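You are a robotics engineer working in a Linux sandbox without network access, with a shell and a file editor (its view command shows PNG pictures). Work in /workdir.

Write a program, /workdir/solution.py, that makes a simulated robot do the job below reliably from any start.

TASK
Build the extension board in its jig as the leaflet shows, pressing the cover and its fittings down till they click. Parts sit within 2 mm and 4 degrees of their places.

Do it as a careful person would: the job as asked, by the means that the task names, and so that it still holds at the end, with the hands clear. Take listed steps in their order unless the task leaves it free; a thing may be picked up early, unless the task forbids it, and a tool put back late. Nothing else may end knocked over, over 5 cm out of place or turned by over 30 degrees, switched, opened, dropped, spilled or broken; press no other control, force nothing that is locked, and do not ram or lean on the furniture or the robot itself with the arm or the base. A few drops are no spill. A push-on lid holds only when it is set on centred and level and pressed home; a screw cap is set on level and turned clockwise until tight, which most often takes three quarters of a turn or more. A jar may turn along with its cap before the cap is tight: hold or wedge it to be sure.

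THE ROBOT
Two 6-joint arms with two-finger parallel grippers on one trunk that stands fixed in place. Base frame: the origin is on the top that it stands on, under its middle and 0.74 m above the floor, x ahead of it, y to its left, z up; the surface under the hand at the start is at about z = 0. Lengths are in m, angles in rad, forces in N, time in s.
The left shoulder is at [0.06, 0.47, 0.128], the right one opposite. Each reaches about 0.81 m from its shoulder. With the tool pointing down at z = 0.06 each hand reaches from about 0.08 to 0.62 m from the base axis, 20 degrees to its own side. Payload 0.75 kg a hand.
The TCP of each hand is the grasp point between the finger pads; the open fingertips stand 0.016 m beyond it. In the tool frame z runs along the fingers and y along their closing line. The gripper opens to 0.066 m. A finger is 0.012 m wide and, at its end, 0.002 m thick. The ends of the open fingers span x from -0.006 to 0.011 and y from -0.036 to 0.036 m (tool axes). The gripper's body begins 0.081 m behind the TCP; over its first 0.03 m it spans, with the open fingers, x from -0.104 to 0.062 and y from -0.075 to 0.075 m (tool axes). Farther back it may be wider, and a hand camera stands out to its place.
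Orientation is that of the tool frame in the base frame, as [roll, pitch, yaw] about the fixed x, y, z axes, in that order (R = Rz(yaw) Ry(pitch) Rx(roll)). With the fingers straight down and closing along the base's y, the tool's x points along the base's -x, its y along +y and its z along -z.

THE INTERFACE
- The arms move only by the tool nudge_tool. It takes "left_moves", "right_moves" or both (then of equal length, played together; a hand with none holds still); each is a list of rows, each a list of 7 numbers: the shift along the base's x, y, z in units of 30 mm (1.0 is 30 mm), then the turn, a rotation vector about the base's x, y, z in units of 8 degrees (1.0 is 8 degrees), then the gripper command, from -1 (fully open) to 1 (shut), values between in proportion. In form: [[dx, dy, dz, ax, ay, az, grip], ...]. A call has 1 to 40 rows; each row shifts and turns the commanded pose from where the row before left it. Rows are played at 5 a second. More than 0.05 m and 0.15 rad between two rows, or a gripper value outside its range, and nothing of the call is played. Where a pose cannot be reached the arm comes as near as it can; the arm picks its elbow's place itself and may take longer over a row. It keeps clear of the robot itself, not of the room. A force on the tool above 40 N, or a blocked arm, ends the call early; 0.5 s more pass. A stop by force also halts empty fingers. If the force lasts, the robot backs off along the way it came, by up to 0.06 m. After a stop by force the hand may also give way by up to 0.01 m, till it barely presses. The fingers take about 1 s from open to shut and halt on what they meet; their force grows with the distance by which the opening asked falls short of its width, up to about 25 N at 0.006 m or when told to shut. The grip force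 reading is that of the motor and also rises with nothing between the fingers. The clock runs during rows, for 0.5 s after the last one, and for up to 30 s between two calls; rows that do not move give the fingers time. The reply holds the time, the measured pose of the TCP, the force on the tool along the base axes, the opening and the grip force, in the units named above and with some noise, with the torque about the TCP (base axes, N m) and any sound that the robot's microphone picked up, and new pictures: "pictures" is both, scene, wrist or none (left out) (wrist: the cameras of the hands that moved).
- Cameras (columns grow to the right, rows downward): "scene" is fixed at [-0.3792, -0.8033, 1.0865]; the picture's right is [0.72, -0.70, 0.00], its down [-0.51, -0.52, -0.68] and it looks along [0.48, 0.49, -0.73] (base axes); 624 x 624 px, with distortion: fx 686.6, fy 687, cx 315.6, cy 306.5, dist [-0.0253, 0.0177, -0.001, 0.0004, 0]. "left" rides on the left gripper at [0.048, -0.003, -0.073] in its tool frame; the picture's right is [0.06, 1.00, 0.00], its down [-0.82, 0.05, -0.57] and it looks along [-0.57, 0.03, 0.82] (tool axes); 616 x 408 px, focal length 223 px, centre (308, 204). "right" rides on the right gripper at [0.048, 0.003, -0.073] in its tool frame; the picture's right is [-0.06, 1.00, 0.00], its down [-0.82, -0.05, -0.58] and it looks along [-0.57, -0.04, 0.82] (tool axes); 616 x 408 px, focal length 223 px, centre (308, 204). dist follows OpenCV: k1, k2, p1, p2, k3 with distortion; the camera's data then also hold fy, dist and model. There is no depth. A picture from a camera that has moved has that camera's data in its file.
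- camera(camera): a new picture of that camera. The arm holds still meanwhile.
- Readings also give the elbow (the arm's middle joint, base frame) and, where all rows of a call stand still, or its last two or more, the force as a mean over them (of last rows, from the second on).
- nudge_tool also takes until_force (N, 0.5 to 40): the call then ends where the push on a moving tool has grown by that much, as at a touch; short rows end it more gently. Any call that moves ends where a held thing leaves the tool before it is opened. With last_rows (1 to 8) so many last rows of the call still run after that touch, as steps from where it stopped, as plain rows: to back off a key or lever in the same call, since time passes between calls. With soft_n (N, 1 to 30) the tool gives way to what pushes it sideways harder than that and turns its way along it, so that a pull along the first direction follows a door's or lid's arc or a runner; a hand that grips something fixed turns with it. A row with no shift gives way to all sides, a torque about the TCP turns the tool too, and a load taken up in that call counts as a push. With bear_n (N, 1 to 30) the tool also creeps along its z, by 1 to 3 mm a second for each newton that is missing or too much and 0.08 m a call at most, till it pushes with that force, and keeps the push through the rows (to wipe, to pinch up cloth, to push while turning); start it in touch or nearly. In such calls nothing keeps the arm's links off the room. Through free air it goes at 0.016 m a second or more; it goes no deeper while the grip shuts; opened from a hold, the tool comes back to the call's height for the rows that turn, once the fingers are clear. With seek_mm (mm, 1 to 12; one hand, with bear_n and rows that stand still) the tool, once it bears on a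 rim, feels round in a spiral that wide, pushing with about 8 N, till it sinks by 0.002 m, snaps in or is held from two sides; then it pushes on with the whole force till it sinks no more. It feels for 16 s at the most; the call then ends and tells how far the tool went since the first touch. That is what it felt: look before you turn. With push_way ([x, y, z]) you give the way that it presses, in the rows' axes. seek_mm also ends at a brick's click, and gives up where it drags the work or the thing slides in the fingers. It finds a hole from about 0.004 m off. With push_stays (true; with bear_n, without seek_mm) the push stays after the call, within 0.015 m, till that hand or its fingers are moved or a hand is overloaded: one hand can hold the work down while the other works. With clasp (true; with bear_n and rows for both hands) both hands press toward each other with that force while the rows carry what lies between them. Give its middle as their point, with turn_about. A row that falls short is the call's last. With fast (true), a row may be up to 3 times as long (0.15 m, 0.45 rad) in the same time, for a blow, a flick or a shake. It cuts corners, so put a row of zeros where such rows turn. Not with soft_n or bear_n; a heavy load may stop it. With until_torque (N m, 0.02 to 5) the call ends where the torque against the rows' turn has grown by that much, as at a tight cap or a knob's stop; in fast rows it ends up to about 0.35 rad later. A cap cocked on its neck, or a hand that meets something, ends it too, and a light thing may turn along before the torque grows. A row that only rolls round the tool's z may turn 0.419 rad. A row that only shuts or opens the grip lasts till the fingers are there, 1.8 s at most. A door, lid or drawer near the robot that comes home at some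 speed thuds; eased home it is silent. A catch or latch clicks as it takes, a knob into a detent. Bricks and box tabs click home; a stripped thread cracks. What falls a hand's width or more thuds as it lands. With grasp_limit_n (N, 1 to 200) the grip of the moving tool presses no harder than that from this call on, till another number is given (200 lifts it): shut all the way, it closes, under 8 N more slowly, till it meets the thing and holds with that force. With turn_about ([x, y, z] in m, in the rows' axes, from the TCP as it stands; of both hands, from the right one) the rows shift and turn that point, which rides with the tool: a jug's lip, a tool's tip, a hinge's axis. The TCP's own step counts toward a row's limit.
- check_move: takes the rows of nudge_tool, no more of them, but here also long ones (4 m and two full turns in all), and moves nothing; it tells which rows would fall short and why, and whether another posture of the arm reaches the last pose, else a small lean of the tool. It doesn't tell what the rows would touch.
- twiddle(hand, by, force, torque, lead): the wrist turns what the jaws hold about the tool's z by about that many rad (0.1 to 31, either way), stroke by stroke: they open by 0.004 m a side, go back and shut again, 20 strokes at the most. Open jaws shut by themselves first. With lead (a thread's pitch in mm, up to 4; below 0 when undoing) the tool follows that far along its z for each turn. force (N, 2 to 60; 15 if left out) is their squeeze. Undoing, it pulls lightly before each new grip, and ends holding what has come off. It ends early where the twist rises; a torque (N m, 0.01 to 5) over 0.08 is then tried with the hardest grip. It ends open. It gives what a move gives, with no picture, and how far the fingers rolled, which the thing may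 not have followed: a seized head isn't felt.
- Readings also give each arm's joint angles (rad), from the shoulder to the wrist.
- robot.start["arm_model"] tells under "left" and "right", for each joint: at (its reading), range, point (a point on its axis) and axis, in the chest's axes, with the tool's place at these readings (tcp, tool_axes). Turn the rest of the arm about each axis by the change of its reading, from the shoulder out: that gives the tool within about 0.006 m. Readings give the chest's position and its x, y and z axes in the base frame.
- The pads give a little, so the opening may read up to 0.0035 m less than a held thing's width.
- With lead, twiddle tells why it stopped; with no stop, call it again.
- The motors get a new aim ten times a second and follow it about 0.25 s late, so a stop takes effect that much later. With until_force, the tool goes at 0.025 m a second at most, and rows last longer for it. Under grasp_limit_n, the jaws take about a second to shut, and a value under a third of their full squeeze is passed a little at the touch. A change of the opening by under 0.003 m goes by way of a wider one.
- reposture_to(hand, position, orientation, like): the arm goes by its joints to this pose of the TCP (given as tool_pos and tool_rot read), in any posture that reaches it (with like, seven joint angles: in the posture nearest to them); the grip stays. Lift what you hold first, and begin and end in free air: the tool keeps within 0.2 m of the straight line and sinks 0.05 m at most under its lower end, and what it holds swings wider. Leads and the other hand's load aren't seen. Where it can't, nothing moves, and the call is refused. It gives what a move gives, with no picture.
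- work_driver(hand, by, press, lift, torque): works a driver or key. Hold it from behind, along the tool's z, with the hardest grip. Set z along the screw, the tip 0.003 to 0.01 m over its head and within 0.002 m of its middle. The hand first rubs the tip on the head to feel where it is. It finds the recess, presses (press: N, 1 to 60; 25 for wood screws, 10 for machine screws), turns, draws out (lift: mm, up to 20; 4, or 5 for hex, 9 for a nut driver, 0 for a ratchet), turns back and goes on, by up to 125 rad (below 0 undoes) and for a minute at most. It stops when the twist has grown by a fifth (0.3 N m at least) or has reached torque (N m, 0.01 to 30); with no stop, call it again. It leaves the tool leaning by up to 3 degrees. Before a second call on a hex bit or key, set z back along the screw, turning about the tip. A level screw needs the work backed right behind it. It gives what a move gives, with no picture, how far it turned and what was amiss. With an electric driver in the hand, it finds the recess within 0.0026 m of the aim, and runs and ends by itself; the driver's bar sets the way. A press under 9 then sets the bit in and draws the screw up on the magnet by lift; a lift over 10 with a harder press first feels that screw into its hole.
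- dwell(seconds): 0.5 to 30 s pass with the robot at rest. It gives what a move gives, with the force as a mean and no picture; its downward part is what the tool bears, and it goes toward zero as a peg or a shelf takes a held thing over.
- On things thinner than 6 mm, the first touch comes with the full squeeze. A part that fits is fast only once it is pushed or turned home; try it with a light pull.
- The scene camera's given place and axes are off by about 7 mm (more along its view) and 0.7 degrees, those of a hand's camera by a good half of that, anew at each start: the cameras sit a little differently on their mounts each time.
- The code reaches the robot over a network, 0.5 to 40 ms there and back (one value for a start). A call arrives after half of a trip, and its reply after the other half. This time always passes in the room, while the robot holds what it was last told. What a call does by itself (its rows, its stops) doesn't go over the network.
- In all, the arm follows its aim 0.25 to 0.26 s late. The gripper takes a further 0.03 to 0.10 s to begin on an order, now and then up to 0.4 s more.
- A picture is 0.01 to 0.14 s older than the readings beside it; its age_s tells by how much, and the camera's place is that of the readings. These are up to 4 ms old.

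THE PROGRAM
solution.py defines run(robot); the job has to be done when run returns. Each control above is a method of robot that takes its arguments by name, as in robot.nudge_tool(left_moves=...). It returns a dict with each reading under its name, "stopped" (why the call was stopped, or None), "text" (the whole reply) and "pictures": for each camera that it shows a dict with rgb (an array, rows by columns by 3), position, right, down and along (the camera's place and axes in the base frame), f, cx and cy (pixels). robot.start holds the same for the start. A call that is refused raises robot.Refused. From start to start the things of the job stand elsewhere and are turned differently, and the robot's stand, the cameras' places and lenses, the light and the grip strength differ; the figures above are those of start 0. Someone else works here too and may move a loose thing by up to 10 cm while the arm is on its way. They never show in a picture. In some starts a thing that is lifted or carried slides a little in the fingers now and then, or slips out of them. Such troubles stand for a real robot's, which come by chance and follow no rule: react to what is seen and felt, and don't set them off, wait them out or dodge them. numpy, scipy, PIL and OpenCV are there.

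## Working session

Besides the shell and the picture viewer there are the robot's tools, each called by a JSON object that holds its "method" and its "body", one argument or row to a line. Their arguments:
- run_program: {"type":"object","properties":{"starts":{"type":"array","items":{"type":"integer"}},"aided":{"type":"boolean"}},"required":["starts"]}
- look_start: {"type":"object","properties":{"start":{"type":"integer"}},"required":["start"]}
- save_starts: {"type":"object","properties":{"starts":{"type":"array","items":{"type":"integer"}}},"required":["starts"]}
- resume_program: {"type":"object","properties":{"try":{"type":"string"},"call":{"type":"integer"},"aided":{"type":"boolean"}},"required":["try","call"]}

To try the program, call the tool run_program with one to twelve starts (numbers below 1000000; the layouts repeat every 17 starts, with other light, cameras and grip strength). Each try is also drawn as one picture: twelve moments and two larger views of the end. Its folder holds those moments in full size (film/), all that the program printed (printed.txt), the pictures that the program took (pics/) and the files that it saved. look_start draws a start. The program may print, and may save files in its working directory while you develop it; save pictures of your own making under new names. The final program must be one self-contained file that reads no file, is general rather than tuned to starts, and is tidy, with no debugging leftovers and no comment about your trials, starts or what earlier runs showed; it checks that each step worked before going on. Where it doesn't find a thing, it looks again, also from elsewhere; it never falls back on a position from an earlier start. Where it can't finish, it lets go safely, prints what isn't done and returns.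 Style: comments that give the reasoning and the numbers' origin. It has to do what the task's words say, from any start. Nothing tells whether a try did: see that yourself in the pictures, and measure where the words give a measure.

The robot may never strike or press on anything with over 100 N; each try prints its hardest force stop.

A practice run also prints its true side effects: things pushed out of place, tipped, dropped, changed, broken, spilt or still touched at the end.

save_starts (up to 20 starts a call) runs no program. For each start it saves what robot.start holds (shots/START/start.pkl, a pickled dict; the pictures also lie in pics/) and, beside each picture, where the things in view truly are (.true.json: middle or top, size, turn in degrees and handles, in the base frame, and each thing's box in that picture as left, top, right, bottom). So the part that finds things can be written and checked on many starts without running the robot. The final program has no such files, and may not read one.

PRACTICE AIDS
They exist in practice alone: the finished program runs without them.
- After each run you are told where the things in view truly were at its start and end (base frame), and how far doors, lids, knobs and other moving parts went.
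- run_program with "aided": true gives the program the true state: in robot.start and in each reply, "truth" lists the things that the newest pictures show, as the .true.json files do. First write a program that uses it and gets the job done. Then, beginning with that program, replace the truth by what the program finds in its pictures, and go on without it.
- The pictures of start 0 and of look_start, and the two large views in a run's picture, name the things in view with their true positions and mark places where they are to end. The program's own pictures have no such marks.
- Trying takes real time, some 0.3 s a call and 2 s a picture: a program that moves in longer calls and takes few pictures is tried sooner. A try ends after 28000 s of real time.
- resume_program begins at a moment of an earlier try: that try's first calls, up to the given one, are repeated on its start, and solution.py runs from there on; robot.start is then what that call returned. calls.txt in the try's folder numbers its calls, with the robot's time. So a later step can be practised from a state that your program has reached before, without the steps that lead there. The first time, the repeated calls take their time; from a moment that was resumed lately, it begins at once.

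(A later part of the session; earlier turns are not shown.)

View /workdir/v/a.png

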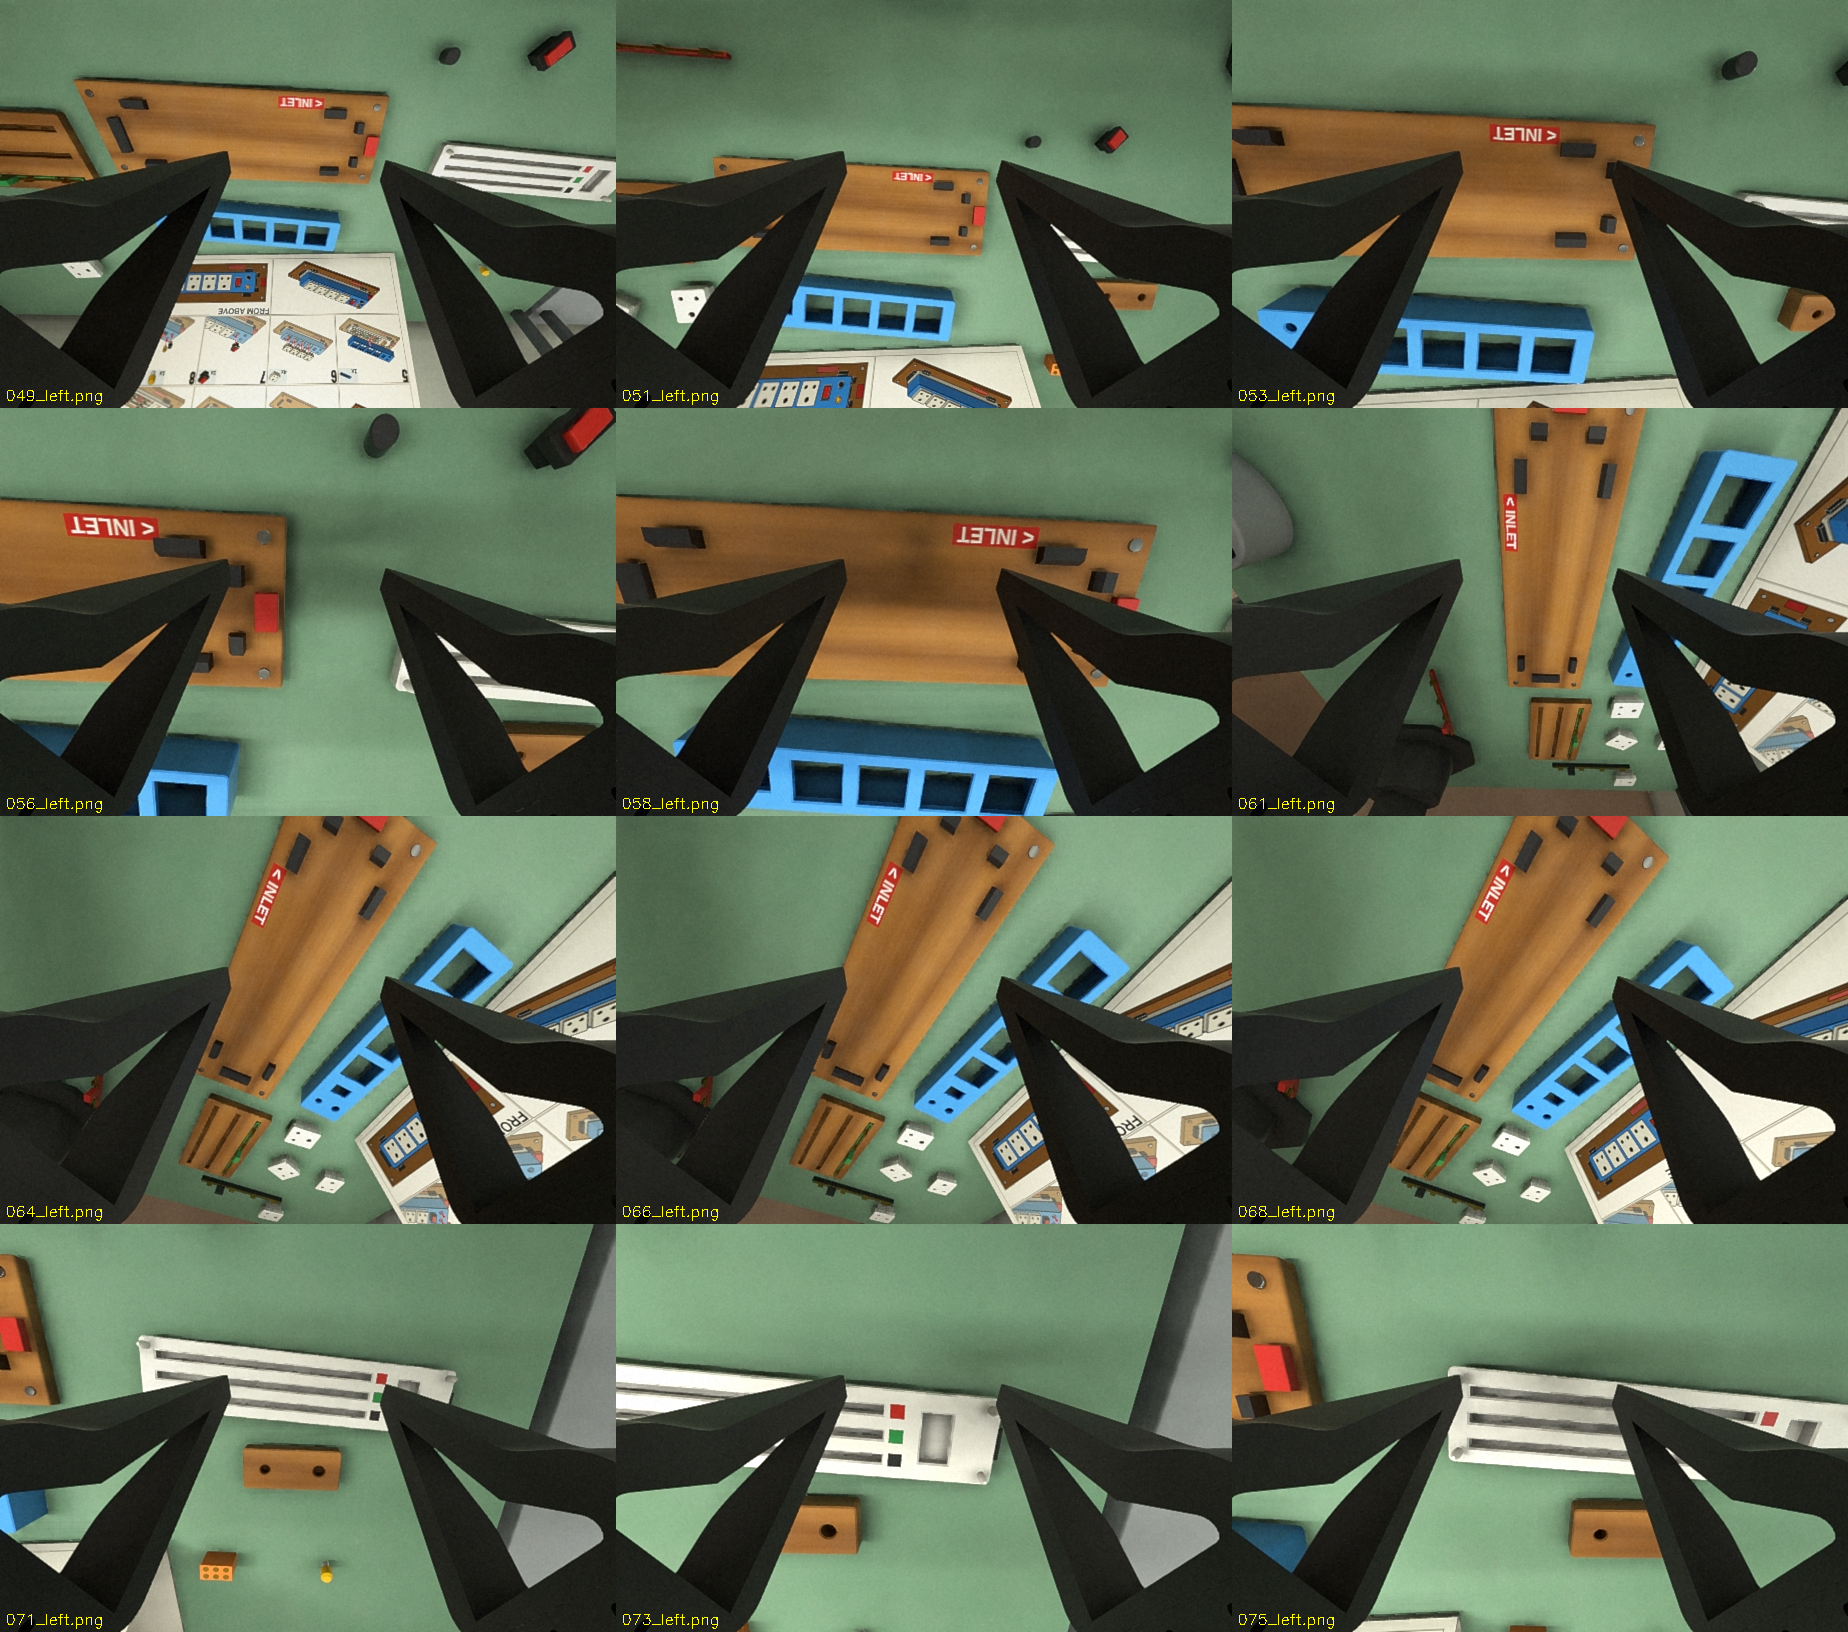

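```bash
cd /workdir; cat > kin0.py <<'EOF'
import numpy as np
from scipy.spatial.transform import Rotation as Rot
IDX=[0,1,3,4,5,6]
class Kin:
    def __init__(s,start,h):
        m=start['arm_model'][h]; c=np.array([0,0,0.128])
        s.at=np.array(m['at'])[IDX]; s.pt=np.array(m['point'])[IDX]+c; ax=np.array(m['axis'])[IDX]; s.ax=ax/np.linalg.norm(ax,axis=1)[:,None]
        s.T0=np.eye(4); s.T0[:3,:3]=Rot.from_matrix(np.array(m['tool_axes']).T).as_matrix(); s.T0[:3,3]=np.array(m['tcp'])+c
        s.rng=np.array(m['range'])[IDX]
    def fk(s,q,jac=False):
        T=np.eye(4); A=[];P=[]
        for i in range(6):
            A.append(T[:3,:3]@s.ax[i]); P.append(T[:3,:3]@s.pt[i]+T[:3,3])
            R=Rot.from_rotvec(s.ax[i]*(q[i]-s.at[i])).as_matrix(); E=np.eye(4); E[:3,:3]=R; E[:3,3]=s.pt[i]-R@s.pt[i]; T=T@E
        T=T@s.T0
        if not jac: return T
        A=np.array(A);P=np.array(P)
        return T,np.vstack([np.cross(A,T[:3,3]-P).T,A.T]),A,P
    def ik(s,T,q):
        q=np.array(q,float)
        for _ in range(20):
            C,J,_,_=s.fk(q,True); e=np.r_[T[:3,3]-C[:3,3],Rot.from_matrix(T[:3,:3]@C[:3,:3].T).as_rotvec()]
            q+=np.linalg.solve(J.T@J+1e-8*np.eye(6),J.T@e)
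        return q
def tool(r,h):
    T=np.eye(4);T[:3,:3]=Rot.from_euler('xyz',r[h+'_tool_rot']).as_matrix();T[:3,3]=r[h+'_tool_pos'];return T
def qs(r,h): return np.array(r[h+'_joint angles'])[IDX]
EOF
python3 -c "
from kin0 import *
import pickle
np.set_printoptions(precision=2,suppress=True,linewidth=200)
st=pickle.load(open('shots/5/start.pkl','rb'));L=pickle.load(open('runs/003_start5/log.pkl','rb'))
for h in ['left','right']:
    K=Kin(st,h); T,J,A,P=K.fk(np.zeros(6),True)
    with np.printoptions(precision=4): print(T,A,P,sep='\n')
K=Kin(st,'left')
C=tool(st,'left')
for i,(n,k,r) in enumerate(L[:52]):
    if 'left_moves' not in k: continue
    for row in k['left_moves']:
        C[:3,3]+=np.array(row[:3])*.03; C[:3,:3]=Rot.from_rotvec(np.radians(np.array(row[3:6])*8)).as_matrix()@C[:3,:3]
    q=qs(r,'left'); T,J,_,_=K.fk(q,True); M=tool(r,'left'); qm=K.ik(M,q); qc=K.ik(C,q)
    tau=-J.T@np.r_[r['left_contact_force'],r['left_torque']]
    print(i,(T[:3,3]-M[:3,3])*1e3,'dq',np.round((qm-K.at)*1e3,1),'qc-q',np.round((qc-qm)*1e3,1),'tau',tau)
"
```

```text
[[ 1.      0.0009 -0.0008  0.1194]
 [-0.0009  1.      0.0001  0.4699]
 [ 0.0008 -0.0001  1.      0.9278]
 [ 0.      0.      0.      1.    ]]
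[[ 0.      0.     -1.    ]
 [-0.0001  1.      0.    ]
 [-0.0001  1.      0.    ]
 [ 0.0001  0.     -1.    ]
 [ 0.      1.     -0.    ]
 [ 0.0001 -0.0001 -1.    ]]
[[0.06   0.47   0.08  ]
 [0.06   0.47   0.128 ]
 [0.1195 0.47   0.4281]
 [0.1195 0.47   0.6281]
 [0.1195 0.47   0.728 ]
 [0.1195 0.47   0.8328]]
[[ 1.     -0.0009 -0.0007  0.1195]
 [ 0.0009  1.     -0.     -0.47  ]
 [ 0.0007  0.      1.      0.9277]
 [ 0.      0.      0.      1.    ]]
[[ 0.      0.      1.    ]
 [-0.0001  1.      0.    ]
 [-0.0001  1.     -0.    ]
 [ 0.      0.      1.    ]
 [-0.0001  1.      0.    ]
 [ 0.0001 -0.0001  1.    ]]
[[ 0.06   -0.47    0.08  ]
 [ 0.06   -0.47    0.128 ]
 [ 0.1196 -0.47    0.428 ]
 [ 0.1195 -0.47    0.628 ]
 [ 0.1196 -0.47    0.728 ]
 [ 0.1195 -0.47    0.8327]]
0 [-0.31 -0.27  0.  ] dq [-0.6 -0.7  1.3  0.6  0.7 -1.6] qc-q [ 0.7  0.4 -0.7 -1.4 -1.5  0.3] tau [ 0.35 -0.35 -0.76  0.14 -0.67  0.03]
1 [-0.31 -0.27 -0.1 ] dq [-0.6 -0.5  0.6  0.6  1.2 -1.6] qc-q [ 0.7  0.1  0.1 -1.4 -2.   0.3] tau [ 0.31 -0.12 -0.74  0.09 -0.83 -0.01]
2 [-0.31 -0.17 -0.1 ] dq [-0.5  0.2 -0.6  0.6  1.8 -1.5] qc-q [ 0.6 -0.5  1.3 -1.4 -2.5  0.2] tau [-0.   -0.6  -0.8   0.   -0.58 -0.01]
3 [-0.31 -0.17 -0.1 ] dq [-0.5  0.2 -0.6  0.6  1.8 -1.5] qc-q [-1.1  2.8 -4.7 -1.4  0.1 -1.5] tau [ 0.35 -0.8  -0.75  0.09 -0.38 -0.06]
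4 [-0.09 -0.1   0.01] dq [ 0.5 -0.1 -6.8 -0.8  6.4 -0.9] qc-q [-3.8  6.4 -4.6 -0.1 -1.8 -3.8] tau [ 0.06 -1.71 -2.9   0.02 -2.36 -0.09]
5 [-0.25 -0.03  0.32] dq [ -1.1   3.6 -16.9   0.2  11.1  -0.2] qc-q [-3.9  6.2 -0.7 -1.1 -3.7 -6.3] tau [-0.02 -1.63 -3.13 -0.01 -2.74 -0.08]
6 [-0.35 -0.03  0.32] dq [ -1.3   3.9 -17.5   0.2  11.3  -0.3] qc-q [-5.5  9.3 -6.5 -1.1 -1.1 -7.8] tau [-0.39 -1.39 -3.01 -0.15 -2.75 -0.08]
7 [ 0.03 -0.07  0.55] dq [ -4.6   9.3 -26.6   0.1  15.1  -3.7] qc-q [-3.8  7.5 -3.8 -1.1 -1.9 -6.2] tau [-0.25 -2.04 -3.41 -0.11 -2.82 -0.1 ]
8 [-0.33 -0.25  0.03] dq [ -5.4  10.  -27.9   0.1  15.6  -4.5] qc-q [-4.8 10.4 -9.1 -1.1  0.5 -7.1] tau [ 0.05 -0.54 -1.51  0.01 -1.54 -0.09]
9 [-0.33 -0.25  0.03] dq [ -5.4  10.  -27.9   0.1  15.6  -4.5] qc-q [-3.1  6.8 -2.5 -1.1 -2.5 -5.4] tau [-0.47 -0.82 -1.66 -0.19 -1.54 -0.1 ]
10 [-0.43 -0.15  0.03] dq [ -5.5  11.1 -29.8   0.1  16.5  -4.6] qc-q [-1.3  2.1  5.9 -1.  -6.2 -3.6] tau [-0.44 -0.93 -1.99 -0.15 -1.86 -0.06]
11 [-0.2  -0.32 -0.12] dq [ -4.9   8.4 -21.5  -0.8   8.1  -4.2] qc-q [-0.1  1.4  3.8 -0.1 -0.7 -2.2] tau [-0.09  1.65  1.9  -0.04  1.2  -0.01]
12 [-0.27  0.11  0.26] dq [ -4.6  11.5 -20.8  -0.8   8.8  -4. ] qc-q [ 1.3 -5.2  9.4 -0.  -4.2 -0.7] tau [0.29 0.93 1.79 0.11 1.56 0.05]
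13 [-0.36  0.19  0.33] dq [ -5.2  12.6 -10.6   0.5   3.7  -4.3] qc-q [ 3.6 -9.7  5.2 -1.3 -1.8  1.3] tau [0.51 1.3  2.47 0.18 2.1  0.04]
14 [-0.26  0.19  0.33] dq [-5.  12.3 -9.9  0.5  3.5 -4.1] qc-q [  5.2 -12.6  10.6  -1.3  -4.2   2.9] tau [0.09 1.32 2.78 0.01 2.49 0.03]
15 [-0.1  -0.02  0.34] dq [-5.1 11.2  1.1  0.9 -2.9 -4.1] qc-q [  4.4 -18.2  11.5  -1.7  -3.2   2. ] tau [0.02 1.1  2.98 0.02 2.85 0.03]
16 [-0.2  -0.22 -0.03] dq [-5.4  7.1 13.7  0.9 -7.  -4.5] qc-q [  3.9 -20.6  10.6  -1.7  -4.3   1.6] tau [0.23 0.74 3.37 0.07 3.54 0.06]
17 [-0.1  -0.12  0.25] dq [ -5.2  -2.1  33.    0.9 -17.1  -4.3] qc-q [  2.7 -17.8   2.6  -1.7   0.8   0.5] tau [0.28 1.14 3.48 0.1  3.35 0.03]
18 [-0.29  0.27  0.97] dq [ -4.8  -4.8  35.9  -0.1 -15.5  -4.2] qc-q [  1.5 -21.2  10.8  -0.8  -5.6  -0.5] tau [0.08 1.11 3.48 0.   3.35 0.  ]
19 [-0.15 -0.12 -0.17] dq [ -4.9 -11.5  47.5  -0.1 -20.4  -4.3] qc-q [  0.8 -20.6  10.   -0.8  -5.4  -1.3] tau [ 0.12  1.19  3.54  0.03  3.34 -0.02]
20 [-0.31  0.22 -0.13] dq [ -5.3 -15.4  54.5   0.9 -25.2  -4.4] qc-q [  0.2 -22.7  13.6  -1.8  -5.2  -2. ] tau [ 0.26  0.76  3.34  0.1   3.37 -0.02]
21 [-0.07 -0.17  0.27] dq [ -5.2 -16.2  55.5   0.9 -25.5  -4.3] qc-q [  1.  -16.    2.   -1.8  -0.4  -1.2] tau [ 0.18 -0.02  1.92  0.06  2.26  0.02]
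22 [-0.3  -0.09  0.04] dq [ -5.5 -17.3  51.6   0.9 -20.5  -4.7] qc-q [ 2.2 -8.8 -4.9 -1.7 -0.6 -0. ] tau [-0.3  -1.78 -1.67 -0.15 -0.75  0.04]
23 [-0.3   0.01 -0.16] dq [ -5.4 -16.3  49.2   0.9 -19.1  -4.6] qc-q [  3.   -3.5 -13.6  -1.7   2.8   0.7] tau [ 0.17 -1.45 -1.59  0.06 -0.86  0.03]
24 [ 0.12 -0.15 -0.22] dq [ -4.5 -18.7  41.3   0.  -15.9  -3.7] qc-q [  2.9   5.2 -17.   -0.9   4.7   0.8] tau [ 0.36 -1.14 -2.07  0.13 -1.64  0.06]
25 [ 0.14 -0.49 -0.14] dq [ -5.1 -17.6  23.7   1.   -7.8  -4. ] qc-q [  4.4  10.6 -11.   -1.8   1.8   1.9] tau [ 0.43 -1.3  -3.1   0.18 -2.82  0.05]
26 [ 0.11  0.28 -0.35] dq [-4.5 -8.3  4.6  1.   1.9 -3.4] qc-q [ 4.7  8.  -3.9 -1.8 -2.7  2.1] tau [ 0.07 -1.64 -3.24  0.04 -2.79  0.11]
27 [0.1  0.2  0.18] dq [-4.6 -7.1 -0.8  1.   6.1 -4.4] qc-q [ 4.7  8.8 -5.9 -1.8 -1.7  3.2] tau [-0.15 -1.78 -3.29 -0.04 -2.77  0.08]
28 [-0.    0.3   0.15] dq [-4.7 -7.4 -3.3  1.   8.9 -4.5] qc-q [  4.8  11.4 -10.9  -1.8   0.8   3.3] tau [ 0.86 -1.6  -3.32  0.34 -2.94  0.08]
29 [0.07 0.16 0.22] dq [ -4.7   1.8 -23.4   1.   19.8  -4.5] qc-q [ 4.8  4.6  1.5 -1.8 -4.7  3.3] tau [ 0.09 -1.1  -2.83  0.07 -2.73  0.07]
30 [ 0.24  0.32 -0.38] dq [ -3.6   2.8 -28.8  -0.8  23.3  -3.9] qc-q [ 3.7  5.9 -1.   0.  -2.7  2.7] tau [ 0.7  -1.42 -3.08  0.25 -2.85  0.06]
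31 [ 0.3  -0.   -0.28] dq [ -3.8   6.2 -39.2  -0.8  30.2  -4.1] qc-q [ 3.9  5.   1.4  0.  -4.2  2.9] tau [ 0.48 -1.95 -3.32  0.17 -2.81  0.05]
32 [-0.53 -0.23 -0.01] dq [ -4.1   9.1 -47.2   1.1  36.3  -3.8] qc-q [ 4.2  4.8  1.2 -1.8 -4.6  2.6] tau [ 0.16 -1.36 -3.02  0.03 -2.86  0.1 ]
33 [-0.3  -0.5  -0.03] dq [ -3.9   8.8 -46.7   1.1  31.6  -4.6] qc-q [ 4.1  2.5  8.9 -1.9 -5.6  3.4] tau [ 0.15  0.21 -0.    0.08 -0.17  0.06]
34 [-0.35 -0.32  0.13] dq [ -3.3   8.6 -41.9  -0.3  25.2  -4.5] qc-q [ 3.5  0.1 12.1 -0.5 -4.6  3.3] tau [0.38 1.58 1.46 0.16 0.72 0.09]
35 [-0.56 -0.11 -0.03] dq [ -3.3  11.2 -35.3  -0.8  21.4  -4.7] qc-q [ 3.5 -4.9 13.4  0.1 -6.3  3.4] tau [0.39 1.09 1.59 0.15 1.2  0.07]
36 [-0.36 -0.51  0.23] dq [ -3.7  11.3 -29.5   0.1  18.2  -4.8] qc-q [ 3.8 -7.3 15.3 -0.9 -8.5  3.5] tau [-0.44  0.65  1.61 -0.17  1.54  0.05]
37 [-0.39 -0.16 -0.27] dq [ -3.4   8.8 -20.8   0.1  12.   -4.5] qc-q [ 3.5 -7.  14.1 -0.9 -7.5  3.3] tau [0.59 1.11 1.98 0.21 1.69 0.08]
38 [-0.27 -0.28  0.03] dq [ -3.2  10.1 -14.1  -0.4   7.1  -3.4] qc-q [  3.3 -10.5  14.8  -0.4  -7.9   2.2] tau [0.18 1.07 2.27 0.06 2.06 0.06]
41 [ 0.05  0.26 -0.19] dq [  74.4  -86.2  202.6   -1.2 -127.7   78.9] qc-q [  0.6 -19.   11.7  -0.5  -7.5   6.2] tau [-0.21  1.05  3.47 -0.1   2.98  0.09]
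42 [-0.06  0.08  0.36] dq [  74.2 -100.8  212.9    0.5 -137.9   82. ] qc-q [ -1.8 -16.    4.7  -1.9  -0.2   7.1] tau [-0.07  0.47  2.61  0.    2.47  0.03]
43 [ 0.28 -0.17 -0.49] dq [ -74.5  107.8 -136.5  415.4  180.6  120.6] qc-q [ -1.   12.3 -10.4   8.5   3.9  -7. ] tau [-0.99 -0.85 -2.22  0.02 -2.57  0.09]
44 [-0.08 -0.27  0.78] dq [ -75.3  146.  -171.1  436.   195.7  120.9] qc-q [  1.8   7.1  -0.4  -2.1  -2.8 -22.6] tau [-0.8  -1.11 -2.12  0.13 -2.32 -0.11]
45 [-0.39 -0.19  0.45] dq [ -90.2  109.8  237.1  299.4 -177.3  -84.1] qc-q [ -2.3   6.7 -25.1  -3.1  11.7  -6. ] tau [ 0.62  0.32  2.35 -0.15  2.25 -0.11]
46 [ 0.35 -0.2   0.23] dq [ -93.8  106.6  237.7  296.5 -173.6  -76.8] qc-q [ -2.7   7.  -45.5  -1.9  20.7   0.9] tau [-0.3  -1.31 -0.98  0.06 -0.22  0.14]
47 [-0.11 -0.29  0.18] dq [-209.3 -181.2  842.4  281.2 -460.4 -272.3] qc-q [ 0.5 -2.6 -8.8 -6.3 -2.3 -4.4] tau [ 0.53 -0.04  2.73 -0.3   2.04 -0.12]
48 [-0.01 -0.23  0.44] dq [-209.2 -184.2  866.3  279.7 -483.8 -273. ] qc-q [  3.6   4.1 -17.2  -9.5   5.7  -6.6] tau [-0.06 -0.28  2.42 -0.42  1.91 -0.08]
49 [-0.02  0.25  0.13] dq [ -51.6  450.8 -323.   306.     1.4   26.1] qc-q [ -5599.   26505.4 -51160.9    146.9  11920.5  19962.5] tau [ 0.05 -0.76 -1.59  0.22 -2.18  0.1 ]
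50 [ 0.04 -0.24  0.14] dq [ -51.6  445.3 -316.1  306.1   -5.    24.8] qc-q [  -2612.3   -1447.3   10044.5  -28471.6   -1027.6 -144041.6] tau [-0.75 -0.05 -0.93 -0.16 -1.62  0.11]
51 [0.48 0.26 0.25] dq [   13.    -11.1   256.     15.4  -226.9 -1540.2] qc-q [   136.1  24907.  -49620.2    -39.5  24687.3    106.8] tau [ 0.29  0.97  3.51  0.05  2.98 -0.08]
```

```bash
cd /workdir; cat > solution.py <<'EOF'
import numpy as np, pickle, os, sys, time
sys.path.insert(0,'/workdir')
from kin0 import *
LOG=[]
def run(robot):
    last=[robot.start]
    H=['left','right']
    K={h:Kin(robot.start,h) for h in H}
    C={h:tool(robot.start,h) for h in H}
    def call(name,**k):
        r=getattr(robot,name)(**k); LOG.append((name,k,r,{h:C[h].copy() for h in H}))
        if 'left_tool_pos' in r: last[0]=r
        return r
    def to(T,still=0,n=None):
        D={h:(T[h][:3,3]-C[h][:3,3],Rot.from_matrix(T[h][:3,:3]@C[h][:3,:3].T).as_rotvec()) for h in H}
        n=n or int(max(max(1,np.ceil(np.linalg.norm(d)/0.025),np.ceil(np.linalg.norm(w)/0.12)) for d,w in D.values()))
        k={h+'_moves':[list(d/n/0.03)+list(np.degrees(w)/n/8)+[-1]]*n+[[0]*6+[-1]]*still for h,(d,w) in D.items()}
        for h in H: C[h]=T[h].copy()
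        return call('nudge_tool',**k,pictures='none')
    def P(p,yaw):
        T=np.eye(4);T[:3,:3]=(Rot.from_euler('z',yaw,degrees=True)*Rot.from_euler('xyz',[np.pi,0,np.pi])).as_matrix();T[:3,3]=p;return T
    try:
        pickle.dump(robot.start,open('start.pkl','wb'))
        to({'left':P([0.29,0.05,0.12],-90),'right':P([0.3,-0.3,0.12],0)},2)
        q0={h:K[h].ik(C[h],qs(last[0],h)) for h in H}
        seq=list(range(0,45,3))+list(range(45,-45,-3))+list(range(-45,1,3))
        for d in seq:
            to({h:K[h].fk(q0[h]+d*1e-3*np.array([1,1,-1,1,1,1])) for h in H},2)
        for d in [30,0,-30,0,20,0,-20,0,10,0,-10,0,60,0,-60,0]:
            to({h:K[h].fk(q0[h]+d*1e-3*np.array([1,1,-1,1,1,1])) for h in H},0,1)
            to(C,0,1); to(C,3,1)
    finally:
        pickle.dump(LOG,open('log.pkl','wb'))
EOF

```

```text
(no output)
```

{"method": "run_program", "body": {
  "starts": [5,2]
}}

```text
start 5: the program ran to its end; ended at 116 s after 110 calls; force stops 0; side effects: none; picture: runs/004_start5/film.png
truly, at the start (base frame, m): white lower shell middle [0.331, 0.301, 0.011], turned -93.0 degrees; red contact strip middle [0.134, -0.303, 0.012], turned 90.0 degrees; green contact strip middle [0.363, -0.375, 0.017], turned -90.0 degrees; black contact strip middle [0.421, -0.517, 0.012], turned 180.0 degrees; terminal block middle [0.519, 0.222, 0.01], turned -2.0 degrees; blue cover middle [0.429, -0.075, 0.014], turned 86.0 degrees; socket insert middle [0.545, -0.38, 0.01], turned 5.0 degrees; socket insert middle [0.434, -0.278, 0.01], turned -86.0 degrees; socket insert middle [0.451, -0.381, 0.01], turned 62.0 degrees; socket insert middle [0.506, -0.564, 0.01], turned -86.0 degrees; switch module middle [0.199, 0.234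, 0.011], turned -130.0 degrees; fuse holder middle [0.207, 0.136, 0.011], turned -52.0 degrees; pilot lens middle [0.524, 0.336, 0.01], turned -61.0 degrees; leaflet middle [0.601, -0.04, 0.133], turned -87.0 degrees; strip stand middle [0.33, -0.375, 0.006], turned -90.0 degrees; small parts stand middle [0.405, 0.295, 0.007], turned -90.0 degrees
truly, at the end (base frame, m): white lower shell middle [0.331, 0.301, 0.011], turned -93.0 degrees; red contact strip middle [0.134, -0.303, 0.012], turned 90.0 degrees; green contact strip middle [0.363, -0.375, 0.017], turned -90.0 degrees; black contact strip middle [0.421, -0.517, 0.012], turned 180.0 degrees; terminal block middle [0.519, 0.222, 0.01], turned -2.0 degrees; blue cover middle [0.429, -0.075, 0.014], turned 86.0 degrees; socket insert middle [0.545, -0.38, 0.01], turned 5.0 degrees; socket insert middle [0.434, -0.278, 0.01], turned -86.0 degrees; socket insert middle [0.451, -0.381, 0.01], turned 62.0 degrees; socket insert middle [0.506, -0.564, 0.01], turned -86.0 degrees; switch module middle [0.199, 0.234, 0.011], turned -130.0 degrees; fuse holder middle [0.207, 0.136, 0.011], turned -52.0 degrees; pilot lens middle [0.524, 0.336, 0.01], turned -61.0 degrees; strip stand middle [0.33, -0.375, 0.006], turned -90.0 degrees; small parts stand middle [0.405, 0.295, 0.007], turned -90.0 degrees; leaflet middle [0.601, -0.04, 0.133], turned -87.0 degrees

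start 2: the program ran to its end; ended at 117 s after 110 calls; force stops 0; side effects: none; picture: runs/004_start2/film.png
truly, at the start (base frame, m): white lower shell middle [0.222, 0.299, 0.011], turned -101.0 degrees; red contact strip middle [0.371, -0.49, 0.012], turned -21.0 degrees; green contact strip middle [0.363, -0.275, 0.017], turned -90.0 degrees; black contact strip middle [0.085, -0.266, 0.012], turned 75.0 degrees; terminal block middle [0.201, 0.082, 0.01], turned 115.0 degrees; blue cover middle [0.435, -0.025, 0.014], turned -96.0 degrees; socket insert middle [0.094, -0.072, 0.01], turned 169.0 degrees; socket insert middle [0.425, -0.224, 0.01], turned 89.0 degrees; socket insert middle [0.61, -0.306, 0.01], turned 98.0 degrees; socket insert middle [0.555, -0.24, 0.01], turned -107.0 degrees; switch module middle [0.512, 0.389, 0.011], turned 26.0 degrees; fuse holder middle [0.365, 0.176, 0.011], turned 136.0 degrees; pilot lens middle [0.343, 0.264, 0.01], turned 51.0 degrees; strip stand middle [0.33, -0.275, 0.006], turned -90.0 degrees; leaflet middle [0.617, 0.042, 0.133], turned -89.0 degrees; small parts stand middle [0.405, 0.395, 0.007], turned -90.0 degrees
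truly, at the end (base frame, m): white lower shell middle [0.222, 0.299, 0.011], turned -101.0 degrees; red contact strip middle [0.371, -0.49, 0.012], turned -21.0 degrees; green contact strip middle [0.363, -0.275, 0.017], turned -90.0 degrees; black contact strip middle [0.085, -0.266, 0.012], turned 75.0 degrees; terminal block middle [0.201, 0.082, 0.01], turned 115.0 degrees; blue cover middle [0.435, -0.025, 0.014], turned -96.0 degrees; socket insert middle [0.094, -0.072, 0.01], turned 169.0 degrees; socket insert middle [0.425, -0.224, 0.01], turned 89.0 degrees; socket insert middle [0.61, -0.306, 0.01], turned 98.0 degrees; socket insert middle [0.555, -0.24, 0.01], turned -107.0 degrees; switch module middle [0.512, 0.389, 0.011], turned 26.0 degrees; fuse holder middle [0.365, 0.176, 0.011], turned 136.0 degrees; pilot lens middle [0.343, 0.264, 0.01], turned 51.0 degrees; strip stand middle [0.33, -0.275, 0.006], turned -90.0 degrees; leaflet middle [0.617, 0.042, 0.133], turned -89.0 degrees; small parts stand middle [0.405, 0.395, 0.007], turned -90.0 degrees
```

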